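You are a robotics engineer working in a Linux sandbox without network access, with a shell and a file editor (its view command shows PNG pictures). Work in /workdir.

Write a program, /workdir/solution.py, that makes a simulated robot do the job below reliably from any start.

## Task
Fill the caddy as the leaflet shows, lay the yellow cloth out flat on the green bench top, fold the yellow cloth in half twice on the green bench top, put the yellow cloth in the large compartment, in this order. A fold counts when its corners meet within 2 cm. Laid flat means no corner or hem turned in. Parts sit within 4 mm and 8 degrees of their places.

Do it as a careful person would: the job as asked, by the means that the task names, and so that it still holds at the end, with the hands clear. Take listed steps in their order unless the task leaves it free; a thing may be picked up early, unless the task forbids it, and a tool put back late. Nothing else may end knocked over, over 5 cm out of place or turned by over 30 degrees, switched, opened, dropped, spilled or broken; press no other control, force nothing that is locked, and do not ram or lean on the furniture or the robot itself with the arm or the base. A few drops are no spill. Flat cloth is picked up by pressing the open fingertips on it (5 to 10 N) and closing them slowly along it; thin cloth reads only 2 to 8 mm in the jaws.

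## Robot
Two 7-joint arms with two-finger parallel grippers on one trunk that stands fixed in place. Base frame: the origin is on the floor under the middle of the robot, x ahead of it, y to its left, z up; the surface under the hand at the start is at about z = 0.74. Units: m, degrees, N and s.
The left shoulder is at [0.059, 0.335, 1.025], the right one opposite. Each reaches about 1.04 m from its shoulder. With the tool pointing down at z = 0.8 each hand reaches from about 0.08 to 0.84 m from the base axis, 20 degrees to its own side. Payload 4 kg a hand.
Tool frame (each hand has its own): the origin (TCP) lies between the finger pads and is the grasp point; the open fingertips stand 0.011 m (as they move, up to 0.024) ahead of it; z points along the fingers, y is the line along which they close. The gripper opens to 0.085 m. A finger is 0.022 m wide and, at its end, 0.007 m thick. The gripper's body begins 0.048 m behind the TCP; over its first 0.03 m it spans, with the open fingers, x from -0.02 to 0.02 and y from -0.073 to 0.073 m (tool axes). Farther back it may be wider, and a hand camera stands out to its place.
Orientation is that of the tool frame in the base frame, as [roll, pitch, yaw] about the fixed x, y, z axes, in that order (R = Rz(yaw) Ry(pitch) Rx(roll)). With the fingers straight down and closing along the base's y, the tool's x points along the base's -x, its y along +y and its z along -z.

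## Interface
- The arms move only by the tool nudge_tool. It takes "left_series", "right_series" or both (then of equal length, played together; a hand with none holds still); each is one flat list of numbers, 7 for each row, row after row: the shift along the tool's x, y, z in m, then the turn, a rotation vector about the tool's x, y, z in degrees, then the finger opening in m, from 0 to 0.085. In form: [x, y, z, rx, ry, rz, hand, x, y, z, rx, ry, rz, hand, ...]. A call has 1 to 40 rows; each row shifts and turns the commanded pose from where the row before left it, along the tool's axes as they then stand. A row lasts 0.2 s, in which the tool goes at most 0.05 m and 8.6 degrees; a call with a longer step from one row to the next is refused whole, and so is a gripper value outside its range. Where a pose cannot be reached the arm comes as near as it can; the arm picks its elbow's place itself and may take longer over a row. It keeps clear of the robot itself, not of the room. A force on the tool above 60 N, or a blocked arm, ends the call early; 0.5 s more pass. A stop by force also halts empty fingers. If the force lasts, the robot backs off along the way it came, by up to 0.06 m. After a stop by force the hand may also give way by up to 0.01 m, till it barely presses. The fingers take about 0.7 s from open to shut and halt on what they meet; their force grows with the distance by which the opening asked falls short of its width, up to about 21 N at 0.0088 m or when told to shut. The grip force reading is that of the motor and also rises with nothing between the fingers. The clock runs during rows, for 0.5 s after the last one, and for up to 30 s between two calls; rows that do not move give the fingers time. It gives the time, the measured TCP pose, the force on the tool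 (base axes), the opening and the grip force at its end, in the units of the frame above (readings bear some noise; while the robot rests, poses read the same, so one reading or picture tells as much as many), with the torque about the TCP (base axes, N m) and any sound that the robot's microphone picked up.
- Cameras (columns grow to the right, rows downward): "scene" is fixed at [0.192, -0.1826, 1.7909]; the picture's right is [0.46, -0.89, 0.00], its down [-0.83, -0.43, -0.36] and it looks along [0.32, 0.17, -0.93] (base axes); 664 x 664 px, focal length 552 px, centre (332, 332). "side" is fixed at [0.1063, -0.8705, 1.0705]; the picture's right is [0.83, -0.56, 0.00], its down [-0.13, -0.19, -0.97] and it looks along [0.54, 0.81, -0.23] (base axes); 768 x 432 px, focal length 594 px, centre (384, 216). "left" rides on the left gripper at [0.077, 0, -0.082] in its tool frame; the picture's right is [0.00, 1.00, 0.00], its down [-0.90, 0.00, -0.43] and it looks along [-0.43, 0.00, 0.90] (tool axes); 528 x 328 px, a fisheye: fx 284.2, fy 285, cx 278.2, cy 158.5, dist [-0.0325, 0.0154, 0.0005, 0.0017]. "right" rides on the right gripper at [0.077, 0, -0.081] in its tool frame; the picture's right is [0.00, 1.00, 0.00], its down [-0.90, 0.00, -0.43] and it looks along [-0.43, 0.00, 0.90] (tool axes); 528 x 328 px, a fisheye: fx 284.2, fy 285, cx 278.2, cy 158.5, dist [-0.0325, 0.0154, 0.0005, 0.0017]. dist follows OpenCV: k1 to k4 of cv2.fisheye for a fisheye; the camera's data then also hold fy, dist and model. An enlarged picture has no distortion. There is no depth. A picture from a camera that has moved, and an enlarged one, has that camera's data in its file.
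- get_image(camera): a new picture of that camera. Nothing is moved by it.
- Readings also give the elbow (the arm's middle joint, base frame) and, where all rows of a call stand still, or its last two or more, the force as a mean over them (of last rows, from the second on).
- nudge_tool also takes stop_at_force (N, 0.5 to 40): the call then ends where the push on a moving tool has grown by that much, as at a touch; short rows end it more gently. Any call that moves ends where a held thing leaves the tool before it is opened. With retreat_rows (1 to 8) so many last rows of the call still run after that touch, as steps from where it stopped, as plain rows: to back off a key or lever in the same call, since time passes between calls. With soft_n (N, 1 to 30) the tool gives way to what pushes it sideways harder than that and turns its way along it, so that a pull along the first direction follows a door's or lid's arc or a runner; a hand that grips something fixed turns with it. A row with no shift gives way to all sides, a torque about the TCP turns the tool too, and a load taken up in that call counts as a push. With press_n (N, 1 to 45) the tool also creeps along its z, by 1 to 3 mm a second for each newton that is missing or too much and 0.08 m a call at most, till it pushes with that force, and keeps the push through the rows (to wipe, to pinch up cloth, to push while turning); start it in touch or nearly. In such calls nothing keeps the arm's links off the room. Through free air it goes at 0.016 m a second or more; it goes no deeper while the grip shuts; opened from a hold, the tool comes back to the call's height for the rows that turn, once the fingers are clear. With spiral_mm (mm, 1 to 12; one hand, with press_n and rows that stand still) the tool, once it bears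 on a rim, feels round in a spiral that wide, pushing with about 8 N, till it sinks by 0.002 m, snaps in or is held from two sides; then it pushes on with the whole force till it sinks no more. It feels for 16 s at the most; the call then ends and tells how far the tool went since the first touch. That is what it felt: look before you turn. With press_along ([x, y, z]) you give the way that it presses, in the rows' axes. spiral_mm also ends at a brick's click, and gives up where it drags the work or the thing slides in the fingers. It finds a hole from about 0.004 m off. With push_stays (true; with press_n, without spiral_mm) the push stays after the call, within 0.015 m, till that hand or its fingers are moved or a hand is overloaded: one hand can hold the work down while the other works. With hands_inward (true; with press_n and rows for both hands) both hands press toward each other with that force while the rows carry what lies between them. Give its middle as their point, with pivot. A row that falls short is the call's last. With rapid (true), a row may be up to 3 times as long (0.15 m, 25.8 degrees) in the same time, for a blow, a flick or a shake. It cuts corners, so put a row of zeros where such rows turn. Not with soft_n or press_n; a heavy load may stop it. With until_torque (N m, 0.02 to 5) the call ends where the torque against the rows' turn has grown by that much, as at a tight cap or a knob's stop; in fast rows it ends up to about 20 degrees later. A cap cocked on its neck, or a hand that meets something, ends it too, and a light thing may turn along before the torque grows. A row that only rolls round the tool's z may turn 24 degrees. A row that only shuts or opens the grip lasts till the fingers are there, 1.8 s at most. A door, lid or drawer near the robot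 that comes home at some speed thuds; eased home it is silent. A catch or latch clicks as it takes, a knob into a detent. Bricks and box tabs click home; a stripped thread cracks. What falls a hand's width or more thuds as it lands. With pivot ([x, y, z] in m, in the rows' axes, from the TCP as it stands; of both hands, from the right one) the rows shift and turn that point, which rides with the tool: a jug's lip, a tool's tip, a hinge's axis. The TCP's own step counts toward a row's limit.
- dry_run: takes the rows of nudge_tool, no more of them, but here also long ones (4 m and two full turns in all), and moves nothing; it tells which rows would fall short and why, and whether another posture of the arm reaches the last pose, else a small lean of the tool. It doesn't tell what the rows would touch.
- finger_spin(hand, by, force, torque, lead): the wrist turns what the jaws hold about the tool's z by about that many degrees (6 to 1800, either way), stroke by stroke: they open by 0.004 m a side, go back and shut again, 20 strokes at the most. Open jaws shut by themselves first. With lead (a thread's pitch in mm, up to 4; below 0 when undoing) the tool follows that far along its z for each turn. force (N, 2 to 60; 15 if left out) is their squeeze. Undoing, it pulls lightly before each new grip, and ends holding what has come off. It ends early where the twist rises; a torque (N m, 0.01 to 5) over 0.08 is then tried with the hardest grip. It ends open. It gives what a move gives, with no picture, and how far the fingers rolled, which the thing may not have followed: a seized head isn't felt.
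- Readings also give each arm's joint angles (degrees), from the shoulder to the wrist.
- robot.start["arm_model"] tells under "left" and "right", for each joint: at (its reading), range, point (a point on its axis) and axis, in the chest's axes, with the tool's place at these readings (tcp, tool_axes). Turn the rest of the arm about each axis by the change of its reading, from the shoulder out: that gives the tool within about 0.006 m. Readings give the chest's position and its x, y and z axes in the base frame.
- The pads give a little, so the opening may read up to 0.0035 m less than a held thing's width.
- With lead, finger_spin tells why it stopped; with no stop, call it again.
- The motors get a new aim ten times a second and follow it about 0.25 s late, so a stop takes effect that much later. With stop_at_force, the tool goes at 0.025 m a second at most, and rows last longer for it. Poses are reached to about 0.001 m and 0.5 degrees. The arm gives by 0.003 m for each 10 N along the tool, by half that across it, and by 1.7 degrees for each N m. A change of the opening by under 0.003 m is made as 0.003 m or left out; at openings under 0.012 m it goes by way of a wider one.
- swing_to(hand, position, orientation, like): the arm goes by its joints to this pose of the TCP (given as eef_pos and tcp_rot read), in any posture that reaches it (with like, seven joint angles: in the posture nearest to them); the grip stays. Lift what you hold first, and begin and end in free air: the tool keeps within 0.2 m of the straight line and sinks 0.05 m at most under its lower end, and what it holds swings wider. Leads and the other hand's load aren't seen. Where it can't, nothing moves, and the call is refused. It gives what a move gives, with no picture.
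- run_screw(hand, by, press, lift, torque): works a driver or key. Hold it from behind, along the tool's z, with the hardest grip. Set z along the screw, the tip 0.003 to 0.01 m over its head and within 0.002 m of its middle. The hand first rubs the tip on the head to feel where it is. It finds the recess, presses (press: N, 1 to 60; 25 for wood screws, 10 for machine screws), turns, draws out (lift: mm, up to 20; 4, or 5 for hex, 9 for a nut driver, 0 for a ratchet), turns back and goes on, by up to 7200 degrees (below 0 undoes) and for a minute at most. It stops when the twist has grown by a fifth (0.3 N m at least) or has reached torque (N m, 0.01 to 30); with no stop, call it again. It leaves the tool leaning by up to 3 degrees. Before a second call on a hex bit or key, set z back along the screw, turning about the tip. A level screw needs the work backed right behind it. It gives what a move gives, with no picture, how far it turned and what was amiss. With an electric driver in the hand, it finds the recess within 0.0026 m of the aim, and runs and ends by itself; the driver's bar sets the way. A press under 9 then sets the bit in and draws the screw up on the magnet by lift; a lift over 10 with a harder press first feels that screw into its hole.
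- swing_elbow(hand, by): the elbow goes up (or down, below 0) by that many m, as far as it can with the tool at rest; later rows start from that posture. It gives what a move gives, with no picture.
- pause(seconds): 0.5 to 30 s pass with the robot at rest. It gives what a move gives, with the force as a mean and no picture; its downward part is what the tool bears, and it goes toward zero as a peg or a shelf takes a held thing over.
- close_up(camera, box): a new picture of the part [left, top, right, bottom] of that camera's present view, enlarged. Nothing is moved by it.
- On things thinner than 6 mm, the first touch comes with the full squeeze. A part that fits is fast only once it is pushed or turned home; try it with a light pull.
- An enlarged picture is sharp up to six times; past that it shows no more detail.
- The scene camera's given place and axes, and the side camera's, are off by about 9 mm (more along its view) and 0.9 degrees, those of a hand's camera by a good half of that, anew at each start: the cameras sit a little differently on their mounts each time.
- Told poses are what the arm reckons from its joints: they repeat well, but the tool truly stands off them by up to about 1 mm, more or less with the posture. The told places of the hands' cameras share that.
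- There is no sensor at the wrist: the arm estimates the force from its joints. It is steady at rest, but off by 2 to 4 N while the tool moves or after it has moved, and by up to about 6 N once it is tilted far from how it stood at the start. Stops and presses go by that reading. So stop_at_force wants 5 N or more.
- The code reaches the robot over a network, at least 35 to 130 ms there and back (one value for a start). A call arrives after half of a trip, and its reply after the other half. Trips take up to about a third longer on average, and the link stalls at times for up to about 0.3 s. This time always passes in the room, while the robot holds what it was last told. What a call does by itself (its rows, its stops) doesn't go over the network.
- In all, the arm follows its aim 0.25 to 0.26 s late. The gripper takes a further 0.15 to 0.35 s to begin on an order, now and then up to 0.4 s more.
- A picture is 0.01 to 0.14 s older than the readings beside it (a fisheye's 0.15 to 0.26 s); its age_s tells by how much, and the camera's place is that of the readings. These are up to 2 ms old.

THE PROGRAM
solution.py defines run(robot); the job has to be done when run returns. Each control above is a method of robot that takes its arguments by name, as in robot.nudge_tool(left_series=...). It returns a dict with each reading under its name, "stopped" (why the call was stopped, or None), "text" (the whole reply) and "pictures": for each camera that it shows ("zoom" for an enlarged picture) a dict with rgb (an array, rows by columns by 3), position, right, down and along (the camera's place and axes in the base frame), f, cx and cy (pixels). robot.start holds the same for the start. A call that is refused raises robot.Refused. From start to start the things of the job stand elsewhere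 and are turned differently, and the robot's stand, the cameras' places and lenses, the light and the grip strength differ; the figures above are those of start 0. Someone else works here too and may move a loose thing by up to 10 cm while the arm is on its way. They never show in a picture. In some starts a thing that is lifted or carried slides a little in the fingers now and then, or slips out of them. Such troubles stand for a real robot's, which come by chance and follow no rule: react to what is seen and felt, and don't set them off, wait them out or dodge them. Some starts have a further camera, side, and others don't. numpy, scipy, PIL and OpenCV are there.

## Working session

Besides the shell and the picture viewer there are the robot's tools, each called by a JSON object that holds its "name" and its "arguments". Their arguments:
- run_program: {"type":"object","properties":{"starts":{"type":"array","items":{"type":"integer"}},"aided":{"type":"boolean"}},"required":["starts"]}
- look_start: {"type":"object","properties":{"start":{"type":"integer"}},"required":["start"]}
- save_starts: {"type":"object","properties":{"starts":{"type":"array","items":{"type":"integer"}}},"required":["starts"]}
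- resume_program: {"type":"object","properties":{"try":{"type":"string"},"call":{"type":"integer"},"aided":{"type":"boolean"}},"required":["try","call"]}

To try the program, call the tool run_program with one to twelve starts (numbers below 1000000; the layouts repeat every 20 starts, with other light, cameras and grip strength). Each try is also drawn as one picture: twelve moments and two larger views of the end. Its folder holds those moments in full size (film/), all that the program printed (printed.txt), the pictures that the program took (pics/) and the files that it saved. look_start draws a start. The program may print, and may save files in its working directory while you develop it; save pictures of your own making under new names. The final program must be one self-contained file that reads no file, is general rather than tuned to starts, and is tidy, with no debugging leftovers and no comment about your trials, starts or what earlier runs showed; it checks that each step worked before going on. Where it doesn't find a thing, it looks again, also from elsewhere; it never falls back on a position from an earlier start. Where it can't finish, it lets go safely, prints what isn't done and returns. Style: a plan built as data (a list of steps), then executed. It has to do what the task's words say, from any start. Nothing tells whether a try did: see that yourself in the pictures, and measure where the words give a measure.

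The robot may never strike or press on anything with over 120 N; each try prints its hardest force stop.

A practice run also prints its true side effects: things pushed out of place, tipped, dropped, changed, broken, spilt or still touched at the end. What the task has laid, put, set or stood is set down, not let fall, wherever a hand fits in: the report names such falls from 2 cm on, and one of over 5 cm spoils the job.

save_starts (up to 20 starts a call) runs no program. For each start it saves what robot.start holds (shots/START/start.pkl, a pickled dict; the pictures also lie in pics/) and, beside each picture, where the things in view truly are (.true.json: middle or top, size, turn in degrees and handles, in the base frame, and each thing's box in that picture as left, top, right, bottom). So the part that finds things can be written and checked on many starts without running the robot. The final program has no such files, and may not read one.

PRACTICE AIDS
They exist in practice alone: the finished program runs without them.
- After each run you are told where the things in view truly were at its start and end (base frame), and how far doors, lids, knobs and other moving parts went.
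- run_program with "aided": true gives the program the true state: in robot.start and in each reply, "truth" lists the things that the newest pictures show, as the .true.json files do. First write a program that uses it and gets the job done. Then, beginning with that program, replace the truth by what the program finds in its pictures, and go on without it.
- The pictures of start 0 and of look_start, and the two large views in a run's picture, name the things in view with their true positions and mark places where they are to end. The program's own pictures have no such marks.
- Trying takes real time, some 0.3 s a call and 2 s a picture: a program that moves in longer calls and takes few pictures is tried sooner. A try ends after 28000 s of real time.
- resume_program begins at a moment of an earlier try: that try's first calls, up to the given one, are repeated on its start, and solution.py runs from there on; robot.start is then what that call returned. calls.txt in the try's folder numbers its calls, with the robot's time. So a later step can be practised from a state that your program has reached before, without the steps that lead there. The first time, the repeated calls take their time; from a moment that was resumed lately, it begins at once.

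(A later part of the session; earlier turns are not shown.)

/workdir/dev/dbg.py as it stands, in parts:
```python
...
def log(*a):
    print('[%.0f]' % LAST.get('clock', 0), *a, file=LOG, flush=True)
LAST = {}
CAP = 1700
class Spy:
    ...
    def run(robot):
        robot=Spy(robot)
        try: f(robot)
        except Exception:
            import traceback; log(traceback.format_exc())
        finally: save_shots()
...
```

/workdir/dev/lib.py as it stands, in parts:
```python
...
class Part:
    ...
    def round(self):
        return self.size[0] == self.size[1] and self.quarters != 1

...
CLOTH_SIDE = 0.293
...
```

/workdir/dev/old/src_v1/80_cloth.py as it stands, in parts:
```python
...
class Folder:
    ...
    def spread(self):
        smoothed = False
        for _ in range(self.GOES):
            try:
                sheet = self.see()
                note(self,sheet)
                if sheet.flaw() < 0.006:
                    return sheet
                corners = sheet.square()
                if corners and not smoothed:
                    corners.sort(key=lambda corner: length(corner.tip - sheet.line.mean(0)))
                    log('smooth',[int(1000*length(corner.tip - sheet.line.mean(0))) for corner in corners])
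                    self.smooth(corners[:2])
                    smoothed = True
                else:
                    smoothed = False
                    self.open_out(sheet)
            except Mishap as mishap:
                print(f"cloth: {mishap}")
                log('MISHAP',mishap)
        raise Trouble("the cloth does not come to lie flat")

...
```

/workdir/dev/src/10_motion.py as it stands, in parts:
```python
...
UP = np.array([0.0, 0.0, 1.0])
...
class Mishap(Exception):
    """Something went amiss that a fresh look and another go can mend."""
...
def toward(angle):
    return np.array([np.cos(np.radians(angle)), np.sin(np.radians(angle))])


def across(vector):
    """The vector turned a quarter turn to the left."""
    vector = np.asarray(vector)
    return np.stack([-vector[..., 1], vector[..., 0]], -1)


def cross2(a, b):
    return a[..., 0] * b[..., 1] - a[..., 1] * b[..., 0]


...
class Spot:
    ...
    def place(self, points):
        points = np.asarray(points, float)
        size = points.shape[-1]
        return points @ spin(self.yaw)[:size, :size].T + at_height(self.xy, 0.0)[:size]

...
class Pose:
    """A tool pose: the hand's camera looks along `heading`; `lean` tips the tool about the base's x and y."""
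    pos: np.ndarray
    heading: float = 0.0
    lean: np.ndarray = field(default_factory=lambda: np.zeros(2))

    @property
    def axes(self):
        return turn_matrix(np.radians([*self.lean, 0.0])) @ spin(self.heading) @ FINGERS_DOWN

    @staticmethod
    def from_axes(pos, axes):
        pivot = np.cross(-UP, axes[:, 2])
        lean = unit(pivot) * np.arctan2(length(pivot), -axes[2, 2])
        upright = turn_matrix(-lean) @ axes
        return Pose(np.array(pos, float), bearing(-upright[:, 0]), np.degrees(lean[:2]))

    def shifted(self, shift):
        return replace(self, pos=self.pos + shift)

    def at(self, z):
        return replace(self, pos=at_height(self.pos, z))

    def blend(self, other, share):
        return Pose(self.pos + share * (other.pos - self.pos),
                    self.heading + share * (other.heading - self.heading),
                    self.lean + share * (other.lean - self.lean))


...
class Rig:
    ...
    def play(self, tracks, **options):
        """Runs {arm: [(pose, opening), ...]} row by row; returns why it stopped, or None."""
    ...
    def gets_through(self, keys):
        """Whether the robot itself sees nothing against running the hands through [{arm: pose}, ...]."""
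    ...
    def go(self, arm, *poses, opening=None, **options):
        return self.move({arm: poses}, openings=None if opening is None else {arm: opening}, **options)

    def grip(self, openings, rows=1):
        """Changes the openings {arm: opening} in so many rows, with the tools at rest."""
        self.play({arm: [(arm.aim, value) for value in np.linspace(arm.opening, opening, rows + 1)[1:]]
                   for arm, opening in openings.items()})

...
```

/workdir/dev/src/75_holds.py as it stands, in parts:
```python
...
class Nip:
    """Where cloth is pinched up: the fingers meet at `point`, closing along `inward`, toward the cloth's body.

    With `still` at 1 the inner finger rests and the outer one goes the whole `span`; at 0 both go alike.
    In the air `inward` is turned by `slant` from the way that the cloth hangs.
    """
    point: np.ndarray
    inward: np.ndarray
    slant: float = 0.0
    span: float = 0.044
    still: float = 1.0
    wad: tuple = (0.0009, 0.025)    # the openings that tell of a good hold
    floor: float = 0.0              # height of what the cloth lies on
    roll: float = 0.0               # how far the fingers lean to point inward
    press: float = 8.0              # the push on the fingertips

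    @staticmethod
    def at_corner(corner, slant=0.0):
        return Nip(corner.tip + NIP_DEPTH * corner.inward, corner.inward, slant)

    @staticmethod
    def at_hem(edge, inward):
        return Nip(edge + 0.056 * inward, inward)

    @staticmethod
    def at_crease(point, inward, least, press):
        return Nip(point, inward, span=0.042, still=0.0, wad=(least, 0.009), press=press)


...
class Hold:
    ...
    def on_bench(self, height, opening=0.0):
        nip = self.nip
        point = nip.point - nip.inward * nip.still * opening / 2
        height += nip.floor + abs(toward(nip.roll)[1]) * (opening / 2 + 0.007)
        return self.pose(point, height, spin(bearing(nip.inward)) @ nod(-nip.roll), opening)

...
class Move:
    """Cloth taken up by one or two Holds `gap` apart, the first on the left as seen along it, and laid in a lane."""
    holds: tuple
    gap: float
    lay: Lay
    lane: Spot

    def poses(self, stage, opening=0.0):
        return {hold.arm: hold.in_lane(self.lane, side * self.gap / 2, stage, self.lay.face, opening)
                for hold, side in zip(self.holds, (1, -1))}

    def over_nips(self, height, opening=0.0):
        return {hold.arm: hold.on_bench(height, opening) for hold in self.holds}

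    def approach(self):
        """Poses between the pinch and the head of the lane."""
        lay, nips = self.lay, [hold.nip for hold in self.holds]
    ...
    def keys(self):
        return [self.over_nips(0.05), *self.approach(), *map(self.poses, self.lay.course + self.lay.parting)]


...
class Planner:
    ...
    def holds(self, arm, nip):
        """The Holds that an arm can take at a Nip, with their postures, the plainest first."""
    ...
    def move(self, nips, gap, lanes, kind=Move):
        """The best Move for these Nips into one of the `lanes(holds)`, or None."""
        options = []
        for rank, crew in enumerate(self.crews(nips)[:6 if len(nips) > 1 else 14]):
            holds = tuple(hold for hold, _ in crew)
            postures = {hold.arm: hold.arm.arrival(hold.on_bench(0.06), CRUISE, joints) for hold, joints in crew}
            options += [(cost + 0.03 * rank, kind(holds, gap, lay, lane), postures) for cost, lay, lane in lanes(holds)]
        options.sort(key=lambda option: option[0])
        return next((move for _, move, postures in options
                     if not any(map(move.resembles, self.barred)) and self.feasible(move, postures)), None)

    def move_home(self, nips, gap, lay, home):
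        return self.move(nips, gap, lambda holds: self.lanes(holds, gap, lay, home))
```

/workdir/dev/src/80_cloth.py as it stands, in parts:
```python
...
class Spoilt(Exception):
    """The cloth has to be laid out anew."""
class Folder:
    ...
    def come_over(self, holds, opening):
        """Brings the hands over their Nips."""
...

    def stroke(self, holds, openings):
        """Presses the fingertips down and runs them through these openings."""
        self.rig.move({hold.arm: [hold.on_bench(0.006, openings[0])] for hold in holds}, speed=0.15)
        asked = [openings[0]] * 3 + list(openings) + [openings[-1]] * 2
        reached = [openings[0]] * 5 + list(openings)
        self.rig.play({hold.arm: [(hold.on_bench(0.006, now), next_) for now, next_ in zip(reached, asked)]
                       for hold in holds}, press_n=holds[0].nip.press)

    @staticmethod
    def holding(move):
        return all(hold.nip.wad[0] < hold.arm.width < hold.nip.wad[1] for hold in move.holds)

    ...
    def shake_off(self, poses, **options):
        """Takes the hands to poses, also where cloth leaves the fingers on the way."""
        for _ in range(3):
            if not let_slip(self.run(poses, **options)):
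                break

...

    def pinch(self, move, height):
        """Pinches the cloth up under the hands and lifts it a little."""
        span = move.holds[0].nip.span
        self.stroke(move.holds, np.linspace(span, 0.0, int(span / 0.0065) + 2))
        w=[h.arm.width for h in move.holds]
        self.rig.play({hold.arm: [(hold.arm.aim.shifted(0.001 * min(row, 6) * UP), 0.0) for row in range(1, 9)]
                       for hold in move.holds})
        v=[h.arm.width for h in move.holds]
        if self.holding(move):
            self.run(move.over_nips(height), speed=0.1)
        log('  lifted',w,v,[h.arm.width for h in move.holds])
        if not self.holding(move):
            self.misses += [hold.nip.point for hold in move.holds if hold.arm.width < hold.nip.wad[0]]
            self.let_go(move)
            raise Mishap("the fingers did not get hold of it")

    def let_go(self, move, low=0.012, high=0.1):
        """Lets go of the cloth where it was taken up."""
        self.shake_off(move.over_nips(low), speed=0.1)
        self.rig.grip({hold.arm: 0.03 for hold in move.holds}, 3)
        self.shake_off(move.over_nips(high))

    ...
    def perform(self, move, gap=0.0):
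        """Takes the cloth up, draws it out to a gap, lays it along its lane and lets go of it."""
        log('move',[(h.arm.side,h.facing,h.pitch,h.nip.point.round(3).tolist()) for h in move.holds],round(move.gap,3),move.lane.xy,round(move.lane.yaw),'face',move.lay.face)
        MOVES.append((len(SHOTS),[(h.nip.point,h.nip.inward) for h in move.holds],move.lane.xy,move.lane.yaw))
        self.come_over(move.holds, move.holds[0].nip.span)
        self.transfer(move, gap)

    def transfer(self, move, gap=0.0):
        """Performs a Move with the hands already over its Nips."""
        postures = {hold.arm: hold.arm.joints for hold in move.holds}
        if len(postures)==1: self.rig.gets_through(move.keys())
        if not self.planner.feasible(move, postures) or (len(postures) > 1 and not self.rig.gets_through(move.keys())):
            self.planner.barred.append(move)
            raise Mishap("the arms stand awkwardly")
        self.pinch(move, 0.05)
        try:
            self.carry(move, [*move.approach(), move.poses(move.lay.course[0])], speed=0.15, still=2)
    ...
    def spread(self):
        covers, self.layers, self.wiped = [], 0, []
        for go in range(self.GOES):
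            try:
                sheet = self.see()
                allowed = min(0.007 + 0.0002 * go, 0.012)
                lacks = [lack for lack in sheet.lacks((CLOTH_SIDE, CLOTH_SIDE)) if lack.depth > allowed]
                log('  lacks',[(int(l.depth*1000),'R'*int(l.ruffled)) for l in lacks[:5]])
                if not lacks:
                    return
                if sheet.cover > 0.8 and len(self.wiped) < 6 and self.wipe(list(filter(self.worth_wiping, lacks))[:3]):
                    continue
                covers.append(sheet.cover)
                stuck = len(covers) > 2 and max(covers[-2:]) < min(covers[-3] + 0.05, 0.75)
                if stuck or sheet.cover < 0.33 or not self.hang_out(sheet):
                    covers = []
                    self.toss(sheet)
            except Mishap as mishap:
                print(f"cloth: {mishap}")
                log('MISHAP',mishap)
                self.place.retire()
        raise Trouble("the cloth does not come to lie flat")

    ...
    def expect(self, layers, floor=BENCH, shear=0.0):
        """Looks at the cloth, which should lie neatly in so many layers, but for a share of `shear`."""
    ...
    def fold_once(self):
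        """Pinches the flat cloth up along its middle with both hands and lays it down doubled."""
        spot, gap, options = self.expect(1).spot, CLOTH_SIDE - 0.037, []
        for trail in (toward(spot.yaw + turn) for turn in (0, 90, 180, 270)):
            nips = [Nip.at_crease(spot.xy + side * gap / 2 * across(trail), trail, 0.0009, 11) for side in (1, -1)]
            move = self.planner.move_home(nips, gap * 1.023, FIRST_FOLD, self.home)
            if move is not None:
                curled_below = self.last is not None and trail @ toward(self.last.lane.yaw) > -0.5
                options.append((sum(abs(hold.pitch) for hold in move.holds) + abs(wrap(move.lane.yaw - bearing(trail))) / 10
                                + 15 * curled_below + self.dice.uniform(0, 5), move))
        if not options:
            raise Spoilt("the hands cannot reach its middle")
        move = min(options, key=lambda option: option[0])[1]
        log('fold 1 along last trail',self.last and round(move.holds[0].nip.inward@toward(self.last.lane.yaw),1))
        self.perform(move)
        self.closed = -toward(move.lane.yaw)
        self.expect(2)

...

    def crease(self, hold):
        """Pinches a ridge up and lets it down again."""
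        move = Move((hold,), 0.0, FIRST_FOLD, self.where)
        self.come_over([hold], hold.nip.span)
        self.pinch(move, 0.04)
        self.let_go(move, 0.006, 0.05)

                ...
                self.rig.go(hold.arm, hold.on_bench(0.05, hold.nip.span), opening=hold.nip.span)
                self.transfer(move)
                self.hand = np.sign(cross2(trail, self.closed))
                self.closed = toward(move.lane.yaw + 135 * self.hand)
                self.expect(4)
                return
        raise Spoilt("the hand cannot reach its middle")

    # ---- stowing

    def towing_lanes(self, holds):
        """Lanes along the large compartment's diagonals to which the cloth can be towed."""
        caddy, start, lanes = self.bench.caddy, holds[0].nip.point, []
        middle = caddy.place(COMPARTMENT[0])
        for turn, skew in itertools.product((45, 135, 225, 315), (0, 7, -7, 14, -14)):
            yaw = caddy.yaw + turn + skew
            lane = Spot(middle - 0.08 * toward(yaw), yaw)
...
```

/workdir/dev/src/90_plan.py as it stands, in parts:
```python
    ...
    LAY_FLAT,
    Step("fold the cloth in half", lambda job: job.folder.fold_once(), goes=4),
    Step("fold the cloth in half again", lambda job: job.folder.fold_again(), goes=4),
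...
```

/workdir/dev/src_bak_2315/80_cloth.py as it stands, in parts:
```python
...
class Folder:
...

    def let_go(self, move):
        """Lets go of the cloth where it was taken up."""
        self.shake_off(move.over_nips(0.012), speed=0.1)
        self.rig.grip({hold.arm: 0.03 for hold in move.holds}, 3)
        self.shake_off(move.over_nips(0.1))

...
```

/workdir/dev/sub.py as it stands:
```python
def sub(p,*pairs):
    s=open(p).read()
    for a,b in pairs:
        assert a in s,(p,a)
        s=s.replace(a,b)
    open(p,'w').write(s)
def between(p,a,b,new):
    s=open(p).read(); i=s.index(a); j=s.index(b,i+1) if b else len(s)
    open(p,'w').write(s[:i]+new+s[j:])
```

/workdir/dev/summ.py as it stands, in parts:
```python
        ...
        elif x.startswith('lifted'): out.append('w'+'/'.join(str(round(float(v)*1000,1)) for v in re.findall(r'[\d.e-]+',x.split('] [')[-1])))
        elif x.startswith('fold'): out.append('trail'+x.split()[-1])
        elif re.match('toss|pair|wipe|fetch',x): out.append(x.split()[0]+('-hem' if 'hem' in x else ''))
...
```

```bash
cd /workdir/dev && cp -r src src_bak_0010 && python3 - <<'EOF'
from sub import *
sub('src/75_holds.py',
("""    press: float = 8.0              # the push on the fingertips
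""","""    press: float = 8.0              # the push on the fingertips; with none they close above the bench, on a ridge
"""),
("""    def at_crease(point, inward, least, press):
        return Nip(point, inward, span=0.042, still=0.0, wad=(least, 0.009), press=press)
""","""    def at_crease(point, inward, span, least, press):
        return Nip(point, inward, span=span, still=0.0, wad=(least, 0.009), press=press)
"""),
("""    lane: Spot

    def poses""","""    lane: Spot
    spares: tuple = ()      # Moves with the same Holds, in other lanes

    def poses"""),
("""        return next((move for _, move, postures in options
                     if not any(map(move.resembles, self.barred)) and self.feasible(move, postures)), None)
""","""        for _, move, postures in options:
            if self.feasible(move, postures):
                return replace(move, spares=tuple(other for _, other, same in options if same is postures))
        return None
"""),
("""    @staticmethod
    def feasible(move, postures):
        \"\"\"Whether the arms get through a Move, given {arm: joints} over its Nips.\"\"\"
""","""    def feasible(self, move, postures):
        \"\"\"Whether the arms get through a Move, given {arm: joints} over its Nips.\"\"\"
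        if any(map(move.resembles, self.barred)):
            return False
"""),
("""    def move_home(self""","""    def confirm(self, move):
        \"\"\"The Move, or one of its spares, that the arms get through from where they now stand over its Nips.\"\"\"
        postures = {hold.arm: hold.arm.joints for hold in move.holds}
        for option in (move, *move.spares):
            if self.feasible(option, postures):
                if len(postures) == 1 or self.place.rig.gets_through(option.keys()):
                    if option is not move: log('  other lane',option.lane.xy,round(option.lane.yaw))
                    return option
                self.barred.append(option)
        self.barred.append(move)
        raise Mishap("the arms stand awkwardly")

    def move_home(self"""))
p='src/80_cloth.py'
between(p,"    def stroke(self","    @staticmethod\n    def holding",'''    def stroke(self, holds, openings):
        """Sets the fingertips down and runs them through these openings."""
        press = holds[0].nip.press
        height, options = (0.006, {"press_n": press}) if press else (0.012, {})
        self.rig.move({hold.arm: [hold.on_bench(height, openings[0])] for hold in holds}, speed=0.15)
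        asked = [openings[0]] * 3 + list(openings) + [openings[-1]] * 2
        reached = [openings[0]] * 5 + list(openings)
        self.rig.play({hold.arm: [(hold.on_bench(height, now), next_) for now, next_ in zip(reached, asked)]
                       for hold in holds}, **options)

''')
between(p,"    def pinch(self","    def let_go",'''    def gather(self, holds):
        """Closes the fingers along the cloth and takes the push off them."""
        span = holds[0].nip.span
        self.stroke(holds, np.linspace(span, 0.0, int(span / 0.0065) + 2))
        w=[h.arm.width for h in holds]
        self.rig.play({hold.arm: [(hold.arm.aim.shifted(0.001 * min(row, 6) * UP), 0.0) for row in range(1, 9)]
                       for hold in holds})
        log('  gathered',w,[h.arm.width for h in holds])

    def pinch(self, move):
        """Pinches the cloth up under the hands and lifts it a little."""
        self.gather(move.holds)
        if self.holding(move):
            self.run(move.over_nips(0.05), speed=0.1)
        log('  lifted',[], [h.arm.width for h in move.holds])
        if not self.holding(move):
            self.misses += [hold.nip.point for hold in move.holds if hold.arm.width < hold.nip.wad[0]]
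            self.let_go(move)
            raise Mishap("the fingers did not get hold of it")

''')
sub(p,("""    def let_go(self, move, low=0.012, high=0.1):""","""    def let_go(self, move):"""),
("move.over_nips(low), speed","move.over_nips(0.012), speed"),("move.over_nips(high))","move.over_nips(0.1))"),
("""        self.transfer(move, gap)

    def transfer(self, move, gap=0.0):
        \"\"\"Performs a Move with the hands already over its Nips.\"\"\"
        postures = {hold.arm: hold.arm.joints for hold in move.holds}
        if len(postures)==1: self.rig.gets_through(move.keys())
        if not self.planner.feasible(move, postures) or (len(postures) > 1 and not self.rig.gets_through(move.keys())):
            self.planner.barred.append(move)
            raise Mishap("the arms stand awkwardly")
        self.pinch(move, 0.05)
""","""        self.transfer(self.planner.confirm(move), gap)

    def transfer(self, move, gap=0.0):
        \"\"\"Performs a Move with the hands already over its Nips.\"\"\"
        self.pinch(move)
"""),
("""                allowed = min(0.007 + 0.0002 * go, 0.012)
                lacks = [lack for lack in sheet.lacks((CLOTH_SIDE, CLOTH_SIDE)) if lack.depth > allowed]
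""","""                lacks = [lack for lack in sheet.lacks((CLOTH_SIDE, CLOTH_SIDE)) if lack.depth > 0.0115]
"""),("for go in range(self.GOES)","for _ in range(self.GOES)"),
("across(trail), trail, 0.0009, 11)","across(trail), trail, 0.042, 0.0009, 11)"),
("        self.closed = -toward(move.lane.yaw)\n","        self.closed = -toward(self.last.lane.yaw)\n"))
between(p,"    def crease(self","    # ---- stowing",'''    def raise_ridge(self, hold):
        """Pinches a ridge up and leaves it standing."""
        self.gather([hold])
        log('  ridge',hold.arm.width)
        self.rig.grip({hold.arm: 0.03}, 3)
        self.shake_off({hold.arm: hold.on_bench(0.06, 0.03)})

    def fold_again(self):
        """Takes the doubled cloth up at its middle with one hand and lays it down doubled again.

        A pinch there would get the upper layer only, so a ridge is first raised from the fold, where the layers are one.
        """
        sheet = self.expect(2)
        spot, spine = sheet.spot, toward(sheet.spot.yaw + 90)
        spine *= np.sign(spine @ self.closed) * (sheet.size[1] / 2 - 0.025)
        for trail in sorted((toward(spot.yaw + turn) for turn in (0, 180)), key=lambda way: -way[1]):
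            move = self.planner.move((Nip.at_crease(spot.xy, trail, 0.044, 0.003, 0),), 0.0, self.combing_lanes)
            if move is not None:
                log('fold 2')
                hold = move.holds[0]
                ridge = replace(hold, nip=Nip.at_crease(spot.xy + spine, trail, 0.084, 0.003, 7))
                self.come_over([ridge], ridge.nip.span)
                move = self.planner.confirm(move)
                self.raise_ridge(ridge)
                self.rig.go(hold.arm, hold.on_bench(0.06, hold.nip.span), opening=hold.nip.span, still=2)
                self.rig.robot.get_image(camera=hold.arm.side)
                self.transfer(move)
                self.hand = np.sign(cross2(trail, self.closed))
                self.closed = toward(move.lane.yaw + 135 * self.hand)
                self.expect(4)
                return
        raise Spoilt("the hand cannot reach its middle")

''')
sub('src/90_plan.py',("fold_once(), goes=4","fold_once(), goes=6"))
sub('dbg.py',("CAP = 1700","CAP = 1400"))
sub('summ.py',("        elif x.startswith('fold')","        elif x.startswith('ridge'): out.append('r%.1f'%(1000*float(x.split()[1])))\n        elif x.startswith('other lane'): out.append('otherlane')\n        elif x.startswith('fold')"))
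EOF
./build.sh empty.py && grep -n "log('  dry\|dry refused" src/10_motion.py
```

```text
395:            log('  dry',t:=self.robot.dry_run(**series)["text"]); return "fall short" not in t
398:            log('  dry refused')
```

{"name": "run_program", "arguments": {"starts": [136,137,138,139,140,141,142,143,144,145,146,147], "aided": true}}

```text
start 136: the program ran to its end; ended at 1402 s after 512 calls; force stops 0; side effects: polish cloth is still touched; picture: runs/135_start136/film.png
truly, at the start (base frame, m): wooden caddy middle [0.564, -0.247, 0.755], turned 14.0 degrees; divider middle [0.38, 0.322, 0.758], turned -102.0 degrees; cream shoe brush middle [0.629, 0.061, 0.759], turned -87.0 degrees; black shoe brush middle [0.383, 0.103, 0.759], turned 30.0 degrees; round dauber middle [0.471, 0.265, 0.758], turned -41.0 degrees; red wax tin middle [0.427, 0.553, 0.752], turned 56.0 degrees; yellow cloth middle [0.638, 0.288, 0.759], its own corners [[0.618, 0.305, 0.741], [0.627, 0.179, 0.743], [0.754, 0.353, 0.749], [0.637, 0.409, 0.742]], 24% lying open; green bench top top [0.63, 0.0, 0.74], turned -90.0 degrees; large compartment top [0.549, -0.19, 0.746], turned 14.0 degrees
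truly, at the end (base frame, m): wooden caddy middle [0.563, -0.248, 0.755], turned 15.0 degrees; divider middle [0.576, -0.299, 0.764], turned -165.0 degrees; cream shoe brush middle [0.558, -0.342, 0.765], turned -165.0 degrees; black shoe brush middle [0.57, -0.39, 0.765], turned 15.0 degrees; round dauber middle [0.652, -0.316, 0.764], turned -82.0 degrees; red wax tin middle [0.664, -0.364, 0.758], turned -66.0 degrees; yellow cloth middle [0.412, 0.313, 0.748], its own corners [[0.345, 0.223, 0.747], [0.361, 0.221, 0.752], [0.418, 0.227, 0.741], [0.406, 0.238, 0.741]], 29% lying open; green bench top top [0.63, 0.0, 0.74], turned -90.0 degrees; large compartment top [0.549, -0.191, 0.746], turned 15.0 degrees
dauber: it is not where it was
cloth: the fingers did not get hold of it
fold the cloth in half again: it does not lie as it should
fold the cloth in half again: it does not lie as it should

start 137: the program ran to its end; ended at 679 s after 289 calls; force stops 0; side effects: none; picture: runs/135_start137/film.png
truly, at the start (base frame, m): wooden caddy middle [0.475, -0.301, 0.755], turned -160.0 degrees; divider middle [0.343, 0.364, 0.758], turned -95.0 degrees; cream shoe brush middle [0.541, 0.014, 0.759], turned -104.0 degrees; black shoe brush middle [0.524, 0.171, 0.759], turned -69.0 degrees; round dauber middle [0.539, 0.319, 0.758], turned -122.0 degrees; red wax tin middle [0.375, 0.007, 0.752], turned -155.0 degrees; yellow cloth middle [0.638, 0.288, 0.759], its own corners [[0.618, 0.305, 0.741], [0.627, 0.179, 0.743], [0.754, 0.353, 0.749], [0.637, 0.409, 0.742]], 24% lying open; green bench top top [0.63, 0.0, 0.74], turned -90.0 degrees; large compartment top [0.495, -0.356, 0.746], turned -160.0 degrees; shoe care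 set leaflet middle [0.833, 0.082, 0.873], turned -85.0 degrees
truly, at the end (base frame, m): wooden caddy middle [0.475, -0.297, 0.755], turned -161.0 degrees; divider middle [0.456, -0.249, 0.764], turned -161.0 degrees; cream shoe brush middle [0.474, -0.204, 0.765], turned -161.0 degrees; black shoe brush middle [0.457, -0.156, 0.765], turned -161.0 degrees; round dauber middle [0.382, -0.236, 0.764], turned -165.0 degrees; red wax tin middle [0.364, -0.19, 0.758], turned -169.0 degrees; yellow cloth middle [0.517, -0.365, 0.75], its own corners [[0.583, -0.299, 0.755], [0.587, -0.298, 0.751], [0.585, -0.297, 0.752], [0.585, -0.291, 0.753]], 26% lying open; green bench top top [0.63, 0.0, 0.74], turned -90.0 degrees; large compartment top [0.494, -0.353, 0.746], turned -161.0 degrees
cream brush: it is not where it was

start 138: the program ran to its end; ended at 1405 s after 518 calls; force stops 0; side effects: none; picture: runs/135_start138/film.png
truly, at the start (base frame, m): wooden caddy middle [0.476, -0.41, 0.755], turned 122.0 degrees; divider middle [0.35, 0.272, 0.758], turned -96.0 degrees; cream shoe brush middle [0.468, 0.098, 0.759], turned -161.0 degrees; black shoe brush middle [0.422, -0.136, 0.759], turned 139.0 degrees; round dauber middle [0.305, -0.034, 0.758], turned 10.0 degrees; red wax tin middle [0.518, 0.229, 0.752], turned -47.0 degrees; yellow cloth middle [0.607, 0.239, 0.765], its own corners [[0.599, 0.255, 0.743], [0.6, 0.15, 0.742], [0.558, 0.288, 0.741], [0.616, 0.347, 0.741]], 18% lying open; green bench top top [0.58, -0.1, 0.74], turned -90.0 degrees; large compartment top [0.426, -0.441, 0.746], turned 122.0 degrees
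truly, at the end (base frame, m): wooden caddy middle [0.475, -0.414, 0.755], turned 122.0 degrees; divider middle [0.52, -0.387, 0.764], turned 122.0 degrees; cream shoe brush middle [0.568, -0.393, 0.765], turned 122.0 degrees; black shoe brush middle [0.61, -0.366, 0.765], turned 122.0 degrees; round dauber middle [0.516, -0.31, 0.764], turned -45.0 degrees; red wax tin middle [0.56, -0.282, 0.758], turned -23.0 degrees; yellow cloth middle [0.458, 0.18, 0.742], its own corners [[0.566, 0.006, 0.752], [0.287, 0.072, 0.741], [0.349, 0.344, 0.753], [0.622, 0.278, 0.764]], 99% lying open; green bench top top [0.58, -0.1, 0.74], turned -90.0 degrees; large compartment top [0.425, -0.445, 0.746], turned 122.0 degrees
cloth: the fingers did not get hold of it
fold the cloth in half again: it does not lie as it should

start 139: the program ran to its end; ended at 1404 s after 515 calls; force stops 0; side effects: polish cloth is still touched; picture: runs/135_start139/film.png
truly, at the start (base frame, m): wooden caddy middle [0.541, -0.388, 0.755], turned -34.0 degrees; divider middle [0.343, 0.241, 0.758], turned -84.0 degrees; cream shoe brush middle [0.402, 0.288, 0.759], turned 81.0 degrees; black shoe brush middle [0.417, -0.073, 0.759], turned 13.0 degrees; round dauber middle [0.425, 0.091, 0.758], turned 155.0 degrees; red wax tin middle [0.477, 0.164, 0.752], turned 137.0 degrees; yellow cloth middle [0.652, 0.307, 0.761], its own corners [[0.644, 0.317, 0.741], [0.615, 0.208, 0.741], [0.618, 0.338, 0.741], [0.685, 0.41, 0.741]], 18% lying open; green bench top top [0.63, -0.05, 0.74], turned -90.0 degrees; large compartment top [0.574, -0.339, 0.746], turned -34.0 degrees; shoe care set leaflet middle [0.858, 0.011, 0.873], turned -89.0 degrees
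truly, at the end (base frame, m): wooden caddy middle [0.543, -0.39, 0.755], turned -33.0 degrees; divider middle [0.515, -0.435, 0.764], turned 147.0 degrees; cream shoe brush middle [0.471, -0.448, 0.765], turned -33.0 degrees; black shoe brush middle [0.442, -0.492, 0.765], turned -34.0 degrees; round dauber middle [0.552, -0.501, 0.764], turned 98.0 degrees; red wax tin middle [0.525, -0.543, 0.758], turned 66.0 degrees; yellow cloth middle [0.501, 0.01, 0.742], its own corners [[0.636, 0.152, 0.749], [0.62, -0.134, 0.755], [0.367, -0.128, 0.753], [0.38, 0.156, 0.749]], 88% lying open; green bench top top [0.63, -0.05, 0.74], turned -90.0 degrees; large compartment top [0.576, -0.341, 0.746], turned -33.0 degrees; shoe care set leaflet middle [0.858, 0.011, 0.873], turned -89.0 degrees
dauber: it is not where it was
cloth: it slipped out of the fingers
cloth: the fingers did not get hold of it
cloth: the fingers did not get hold of it
fold the cloth in half again: it does not lie as it should
fold the cloth in half again: it does not lie as it should

start 140: the program ran to its end; ended at 973 s after 393 calls; force stops 0; side effects: none; picture: runs/135_start140/film.png
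truly, at the start (base frame, m): wooden caddy middle [0.602, -0.34, 0.755], turned 97.0 degrees; divider middle [0.385, 0.171, 0.758], turned -89.0 degrees; cream shoe brush middle [0.63, -0.097, 0.759], turned 122.0 degrees; black shoe brush middle [0.472, 0.23, 0.759], turned -76.0 degrees; round dauber middle [0.569, 0.365, 0.758], turned 64.0 degrees; red wax tin middle [0.533, 0.113, 0.752], turned -120.0 degrees; yellow cloth middle [0.663, 0.229, 0.763], its own corners [[0.652, 0.242, 0.741], [0.665, 0.139, 0.741], [0.658, 0.328, 0.757], [0.635, 0.34, 0.741]], 21% lying open; green bench top top [0.68, -0.1, 0.74], turned -90.0 degrees; large compartment top [0.543, -0.348, 0.746], turned 97.0 degrees; shoe care set leaflet middle [0.909, -0.103, 0.873], turned -89.0 degrees
truly, at the end (base frame, m): wooden caddy middle [0.596, -0.341, 0.755], turned 97.0 degrees; divider middle [0.648, -0.335, 0.764], turned -83.0 degrees; cream shoe brush middle [0.689, -0.358, 0.765], turned 97.0 degrees; black shoe brush middle [0.74, -0.354, 0.765], turned -83.0 degrees; round dauber middle [0.676, -0.263, 0.764], turned -22.0 degrees; red wax tin middle [0.728, -0.256, 0.758], turned -170.0 degrees; yellow cloth middle [0.544, -0.353, 0.751], its own corners [[0.602, -0.274, 0.757], [0.6, -0.275, 0.755], [0.614, -0.285, 0.747], [0.6, -0.285, 0.758]], 27% lying open; green bench top top [0.68, -0.1, 0.74], turned -90.0 degrees; large compartment top [0.537, -0.349, 0.746], turned 97.0 degrees
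cloth: the fingers did not get hold of it

start 141: the program ran to its end; ended at 1403 s after 559 calls; force stops 0; side effects: none; picture: runs/135_start141/film.png
truly, at the start (base frame, m): wooden caddy middle [0.545, -0.225, 0.755], turned -17.0 degrees; divider middle [0.344, 0.277, 0.758], turned -97.0 degrees; cream shoe brush middle [0.54, 0.05, 0.759], turned 87.0 degrees; black shoe brush middle [0.375, 0.109, 0.759], turned 164.0 degrees; round dauber middle [0.487, 0.207, 0.758], turned 11.0 degrees; red wax tin middle [0.355, 0.504, 0.752], turned -139.0 degrees; yellow cloth middle [0.608, 0.293, 0.762], its own corners [[0.59, 0.291, 0.741], [0.63, 0.202, 0.742], [0.544, 0.363, 0.753], [0.584, 0.399, 0.742]], 18% lying open; green bench top top [0.63, 0.0, 0.74], turned -90.0 degrees; large compartment top [0.562, -0.168, 0.746], turned -17.0 degrees; shoe care set leaflet middle [0.824, 0.038, 0.873], turned -88.0 degrees
truly, at the end (base frame, m): wooden caddy middle [0.545, -0.227, 0.755], turned -17.0 degrees; divider middle [0.529, -0.277, 0.764], turned 163.0 degrees; cream shoe brush middle [0.491, -0.304, 0.765], turned -17.0 degrees; black shoe brush middle [0.475, -0.352, 0.765], turned 163.0 degrees; round dauber middle [0.584, -0.331, 0.764], turned -6.0 degrees; red wax tin middle [0.568, -0.38, 0.758], turned 178.0 degrees; yellow cloth middle [0.429, 0.252, 0.747], its own corners [[0.382, 0.424, 0.764], [0.565, 0.232, 0.741], [0.317, 0.172, 0.745], [0.452, 0.247, 0.742]], 45% lying open; green bench top top [0.63, 0.0, 0.74], turned -90.0 degrees; large compartment top [0.562, -0.171, 0.746], turned -17.0 degrees
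divider: it slipped out of the fingers
red tin: it is not where it was
fold the cloth in half again: the fingers did not get hold of it
fold the cloth in half again: it does not lie as it should
cloth: the fingers did not get hold of it
fold the cloth in half again: it does not lie as it should

start 142: the program ran to its end; ended at 1404 s after 524 calls; force stops 0; side effects: polish cloth is still touched; picture: runs/135_start142/film.png
truly, at the start (base frame, m): wooden caddy middle [0.426, -0.244, 0.755], turned 64.0 degrees; divider middle [0.369, 0.212, 0.758], turned -70.0 degrees; cream shoe brush middle [0.225, 0.081, 0.759], turned -91.0 degrees; black shoe brush middle [0.323, 0.056, 0.759], turned -178.0 degrees; round dauber middle [0.47, 0.406, 0.758], turned -27.0 degrees; red wax tin middle [0.274, 0.501, 0.752], turned 154.0 degrees; yellow cloth middle [0.497, 0.27, 0.757], its own corners [[0.524, 0.268, 0.741], [0.511, 0.145, 0.746], [0.447, 0.297, 0.753], [0.545, 0.389, 0.741]], 22% lying open; green bench top top [0.53, 0.0, 0.74], turned -90.0 degrees; large compartment top [0.373, -0.219, 0.746], turned 64.0 degrees; shoe care set leaflet middle [0.753, -0.013, 0.873], turned -91.0 degrees
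truly, at the end (base frame, m): wooden caddy middle [0.427, -0.243, 0.755], turned 64.0 degrees; divider middle [0.475, -0.265, 0.764], turned -116.0 degrees; cream shoe brush middle [0.494, -0.308, 0.765], turned -116.0 degrees; black shoe brush middle [0.541, -0.332, 0.765], turned 64.0 degrees; round dauber middle [0.538, -0.221, 0.764], turned -46.0 degrees; red wax tin middle [0.585, -0.243, 0.758], turned 73.0 degrees; yellow cloth middle [0.436, 0.223, 0.75], its own corners [[0.4, 0.047, 0.761], [0.522, 0.221, 0.758], [0.435, 0.417, 0.741], [0.448, 0.259, 0.763]], 41% lying open; green bench top top [0.53, 0.0, 0.74], turned -90.0 degrees; large compartment top [0.374, -0.217, 0.746], turned 64.0 degrees; shoe care set leaflet middle [0.753, -0.013, 0.873], turned -91.0 degrees
dauber: it slipped out of the fingers
cloth: the fingers did not get hold of it
fold the cloth in half again: it does not lie as it should
cloth: the fingers did not get hold of it
fold the cloth in half again: it does not lie as it should

start 143: the program ran to its end; ended at 1405 s after 514 calls; force stops 0; side effects: polish cloth is still touched; picture: runs/135_start143/film.png
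truly, at the start (base frame, m): wooden caddy middle [0.516, -0.3, 0.755], turned 158.0 degrees; divider middle [0.319, 0.284, 0.758], turned -90.0 degrees; cream shoe brush middle [0.546, 0.038, 0.759], turned 131.0 degrees; black shoe brush middle [0.368, -0.038, 0.759], turned -179.0 degrees; round dauber middle [0.454, 0.315, 0.758], turned 78.0 degrees; red wax tin middle [0.361, 0.136, 0.752], turned -157.0 degrees; yellow cloth middle [0.606, 0.237, 0.759], its own corners [[0.608, 0.243, 0.741], [0.596, 0.123, 0.744], [0.642, 0.346, 0.762], [0.615, 0.354, 0.742]], 22% lying open; green bench top top [0.63, 0.0, 0.74], turned -90.0 degrees; large compartment top [0.494, -0.354, 0.746], turned 158.0 degrees; shoe care set leaflet middle [0.835, -0.065, 0.873], turned -88.0 degrees
truly, at the end (base frame, m): wooden caddy middle [0.517, -0.3, 0.755], turned 158.0 degrees; divider middle [0.538, -0.252, 0.764], turned 158.0 degrees; cream shoe brush middle [0.578, -0.229, 0.765], turned 158.0 degrees; black shoe brush middle [0.599, -0.182, 0.765], turned 158.0 degrees; round dauber middle [0.489, -0.193, 0.764], turned 35.0 degrees; red wax tin middle [0.507, -0.143, 0.758], turned 178.0 degrees; yellow cloth middle [0.504, 0.191, 0.743], its own corners [[0.343, 0.082, 0.741], [0.584, 0.028, 0.762], [0.665, 0.3, 0.741], [0.418, 0.363, 0.747]], 89% lying open; green bench top top [0.63, 0.0, 0.74], turned -90.0 degrees; large compartment top [0.495, -0.355, 0.746], turned 158.0 degrees; shoe care set leaflet middle [0.835, -0.065, 0.873], turned -88.0 degrees
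cream brush: it is not where it was

start 144: the program ran to its end; ended at 1410 s after 508 calls; force stops 0; side effects: none; picture: runs/135_start144/film.png
truly, at the start (base frame, m): wooden caddy middle [0.527, -0.278, 0.755], turned -108.0 degrees; divider middle [0.335, 0.296, 0.758], turned -75.0 degrees; cream shoe brush middle [0.571, 0.109, 0.759], turned -140.0 degrees; black shoe brush middle [0.465, -0.034, 0.759], turned -154.0 degrees; round dauber middle [0.42, 0.352, 0.758], turned 33.0 degrees; red wax tin middle [0.488, 0.202, 0.752], turned 8.0 degrees; yellow cloth middle [0.638, 0.288, 0.759], its own corners [[0.618, 0.305, 0.741], [0.627, 0.179, 0.743], [0.754, 0.353, 0.749], [0.637, 0.409, 0.742]], 24% lying open; green bench top top [0.63, 0.0, 0.74], turned -90.0 degrees; large compartment top [0.583, -0.297, 0.746], turned -108.0 degrees
truly, at the end (base frame, m): wooden caddy middle [0.525, -0.277, 0.755], turned -108.0 degrees; divider middle [0.476, -0.261, 0.764], turned -108.0 degrees; cream shoe brush middle [0.451, -0.221, 0.765], turned -108.0 degrees; black shoe brush middle [0.402, -0.204, 0.765], turned -108.0 degrees; round dauber middle [0.419, -0.314, 0.764], turned 10.0 degrees; red wax tin middle [0.373, -0.299, 0.758], turned -7.0 degrees; yellow cloth middle [0.486, 0.093, 0.742], its own corners [[0.657, 0.207, 0.741], [0.599, -0.072, 0.751], [0.317, -0.019, 0.745], [0.371, 0.259, 0.745]], 98% lying open; green bench top top [0.63, 0.0, 0.74], turned -90.0 degrees; large compartment top [0.581, -0.296, 0.746], turned -108.0 degrees; shoe care set leaflet middle [0.85, -0.01, 0.873], turned -91.0 degrees
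fold the cloth in half again: it does not lie as it should
fold the cloth in half again: the fingers did not get hold of it
fold the cloth in half again: it does not lie as it should

start 145: the program ran to its end; ended at 1404 s after 519 calls; force stops 0; side effects: polish cloth is still touched; picture: runs/135_start145/film.png
truly, at the start (base frame, m): wooden caddy middle [0.418, -0.523, 0.755], turned -146.0 degrees; divider middle [0.271, 0.152, 0.758], turned -96.0 degrees; cream shoe brush middle [0.409, -0.051, 0.759], turned 18.0 degrees; black shoe brush middle [0.399, 0.128, 0.759], turned 69.0 degrees; round dauber middle [0.237, -0.037, 0.758], turned 106.0 degrees; red wax tin middle [0.269, 0.315, 0.752], turned 5.0 degrees; yellow cloth middle [0.506, 0.153, 0.761], its own corners [[0.505, 0.169, 0.741], [0.49, 0.051, 0.743], [0.631, 0.134, 0.741], [0.509, 0.293, 0.742]], 28% lying open; green bench top top [0.53, -0.15, 0.74], turned -90.0 degrees; large compartment top [0.452, -0.571, 0.746], turned -146.0 degrees; shoe care set leaflet middle [0.748, -0.258, 0.873], turned -91.0 degrees
truly, at the end (base frame, m): wooden caddy middle [0.417, -0.519, 0.755], turned -146.0 degrees; divider middle [0.389, -0.475, 0.764], turned -146.0 degrees; cream shoe brush middle [0.392, -0.429, 0.765], turned 35.0 degrees; black shoe brush middle [0.363, -0.386, 0.765], turned -146.0 degrees; round dauber middle [0.31, -0.484, 0.764], turned -6.0 degrees; red wax tin middle [0.283, -0.443, 0.758], turned -53.0 degrees; yellow cloth middle [0.503, 0.25, 0.742], its own corners [[0.689, 0.319, 0.755], [0.446, 0.429, 0.74], [0.322, 0.183, 0.748], [0.553, 0.117, 0.747]], 90% lying open; green bench top top [0.53, -0.15, 0.74], turned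 -90.0 degrees; large compartment top [0.451, -0.568, 0.746], turned -146.0 degrees
fold the cloth in half again: it does not lie as it should
cloth: the fingers did not get hold of it
cloth: the fingers did not get hold of it
cloth: the fingers did not get hold of it
cloth: the fingers did not get hold of it
fold the cloth in half: it does not lie as it should
cloth: the fingers did not get hold of it

start 146: the program ran to its end; ended at 1404 s after 535 calls; force stops 0; side effects: none; picture: runs/135_start146/film.png
truly, at the start (base frame, m): wooden caddy middle [0.641, -0.394, 0.755], turned -4.0 degrees; divider middle [0.452, 0.169, 0.758], turned -109.0 degrees; cream shoe brush middle [0.584, 0.347, 0.759], turned -99.0 degrees; black shoe brush middle [0.701, -0.064, 0.759], turned -90.0 degrees; round dauber middle [0.623, 0.014, 0.758], turned 80.0 degrees; red wax tin middle [0.419, 0.379, 0.752], turned 139.0 degrees; yellow cloth middle [0.674, 0.165, 0.763], its own corners [[0.662, 0.178, 0.741], [0.679, 0.072, 0.742], [0.613, 0.201, 0.741], [0.651, 0.268, 0.742]], 19% lying open; green bench top top [0.68, -0.1, 0.74], turned -90.0 degrees; large compartment top [0.645, -0.335, 0.746], turned -4.0 degrees; shoe care set leaflet middle [0.884, -0.139, 0.873], turned -89.0 degrees
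truly, at the end (base frame, m): wooden caddy middle [0.641, -0.395, 0.755], turned -4.0 degrees; divider middle [0.637, -0.447, 0.764], turned 176.0 degrees; cream shoe brush middle [0.605, -0.481, 0.765], turned 176.0 degrees; black shoe brush middle [0.601, -0.533, 0.765], turned 176.0 degrees; round dauber middle [0.702, -0.489, 0.764], turned 51.0 degrees; red wax tin middle [0.699, -0.538, 0.758], turned 28.0 degrees; yellow cloth middle [0.511, 0.042, 0.748], its own corners [[0.509, 0.129, 0.744], [0.529, -0.076, 0.762], [0.484, 0.098, 0.741], [0.587, 0.164, 0.741]], 46% lying open; green bench top top [0.68, -0.1, 0.74], turned -90.0 degrees; large compartment top [0.646, -0.336, 0.746], turned -4.0 degrees
cloth: the fingers did not get hold of it
put the cloth in the large compartment: it does not lie as it should
fold the cloth in half again: it does not lie as it should

start 147: the program ran to its end; ended at 1021 s after 445 calls; force stops 0; side effects: none; picture: runs/135_start147/film.png
truly, at the start (base frame, m): wooden caddy middle [0.634, -0.155, 0.755], turned 9.0 degrees; divider middle [0.409, 0.334, 0.758], turned -89.0 degrees; cream shoe brush middle [0.526, 0.325, 0.759], turned -16.0 degrees; black shoe brush middle [0.636, 0.493, 0.759], turned 177.0 degrees; round dauber middle [0.547, 0.156, 0.758], turned -104.0 degrees; red wax tin middle [0.359, 0.349, 0.752], turned 160.0 degrees; yellow cloth middle [0.661, 0.291, 0.762], its own corners [[0.645, 0.314, 0.741], [0.663, 0.2, 0.742], [0.606, 0.305, 0.756], [0.615, 0.394, 0.741]], 19% lying open; green bench top top [0.68, 0.05, 0.74], turned -90.0 degrees; large compartment top [0.625, -0.096, 0.746], turned 9.0 degrees
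truly, at the end (base frame, m): wooden caddy middle [0.637, -0.156, 0.755], turned 9.0 degrees; divider middle [0.645, -0.208, 0.764], turned -171.0 degrees; cream shoe brush middle [0.621, -0.248, 0.765], turned -171.0 degrees; black shoe brush middle [0.629, -0.3, 0.765], turned 9.0 degrees; round dauber middle [0.717, -0.233, 0.764], turned -121.0 degrees; red wax tin middle [0.724, -0.283, 0.758], turned 139.0 degrees; yellow cloth middle [0.641, -0.085, 0.75], its own corners [[0.582, -0.005, 0.748], [0.571, -0.016, 0.764], [0.574, -0.019, 0.761], [0.584, -0.023, 0.763]], 28% lying open; green bench top top [0.68, 0.05, 0.74], turned -90.0 degrees; large compartment top [0.628, -0.098, 0.746], turned 9.0 degrees
divider: it slipped out of the fingers
divider: it slipped out of the fingers
cream brush: it slipped out of the fingers
black brush: it is not where it was
put the cloth in the large compartment: the fingers did not get hold of it
```

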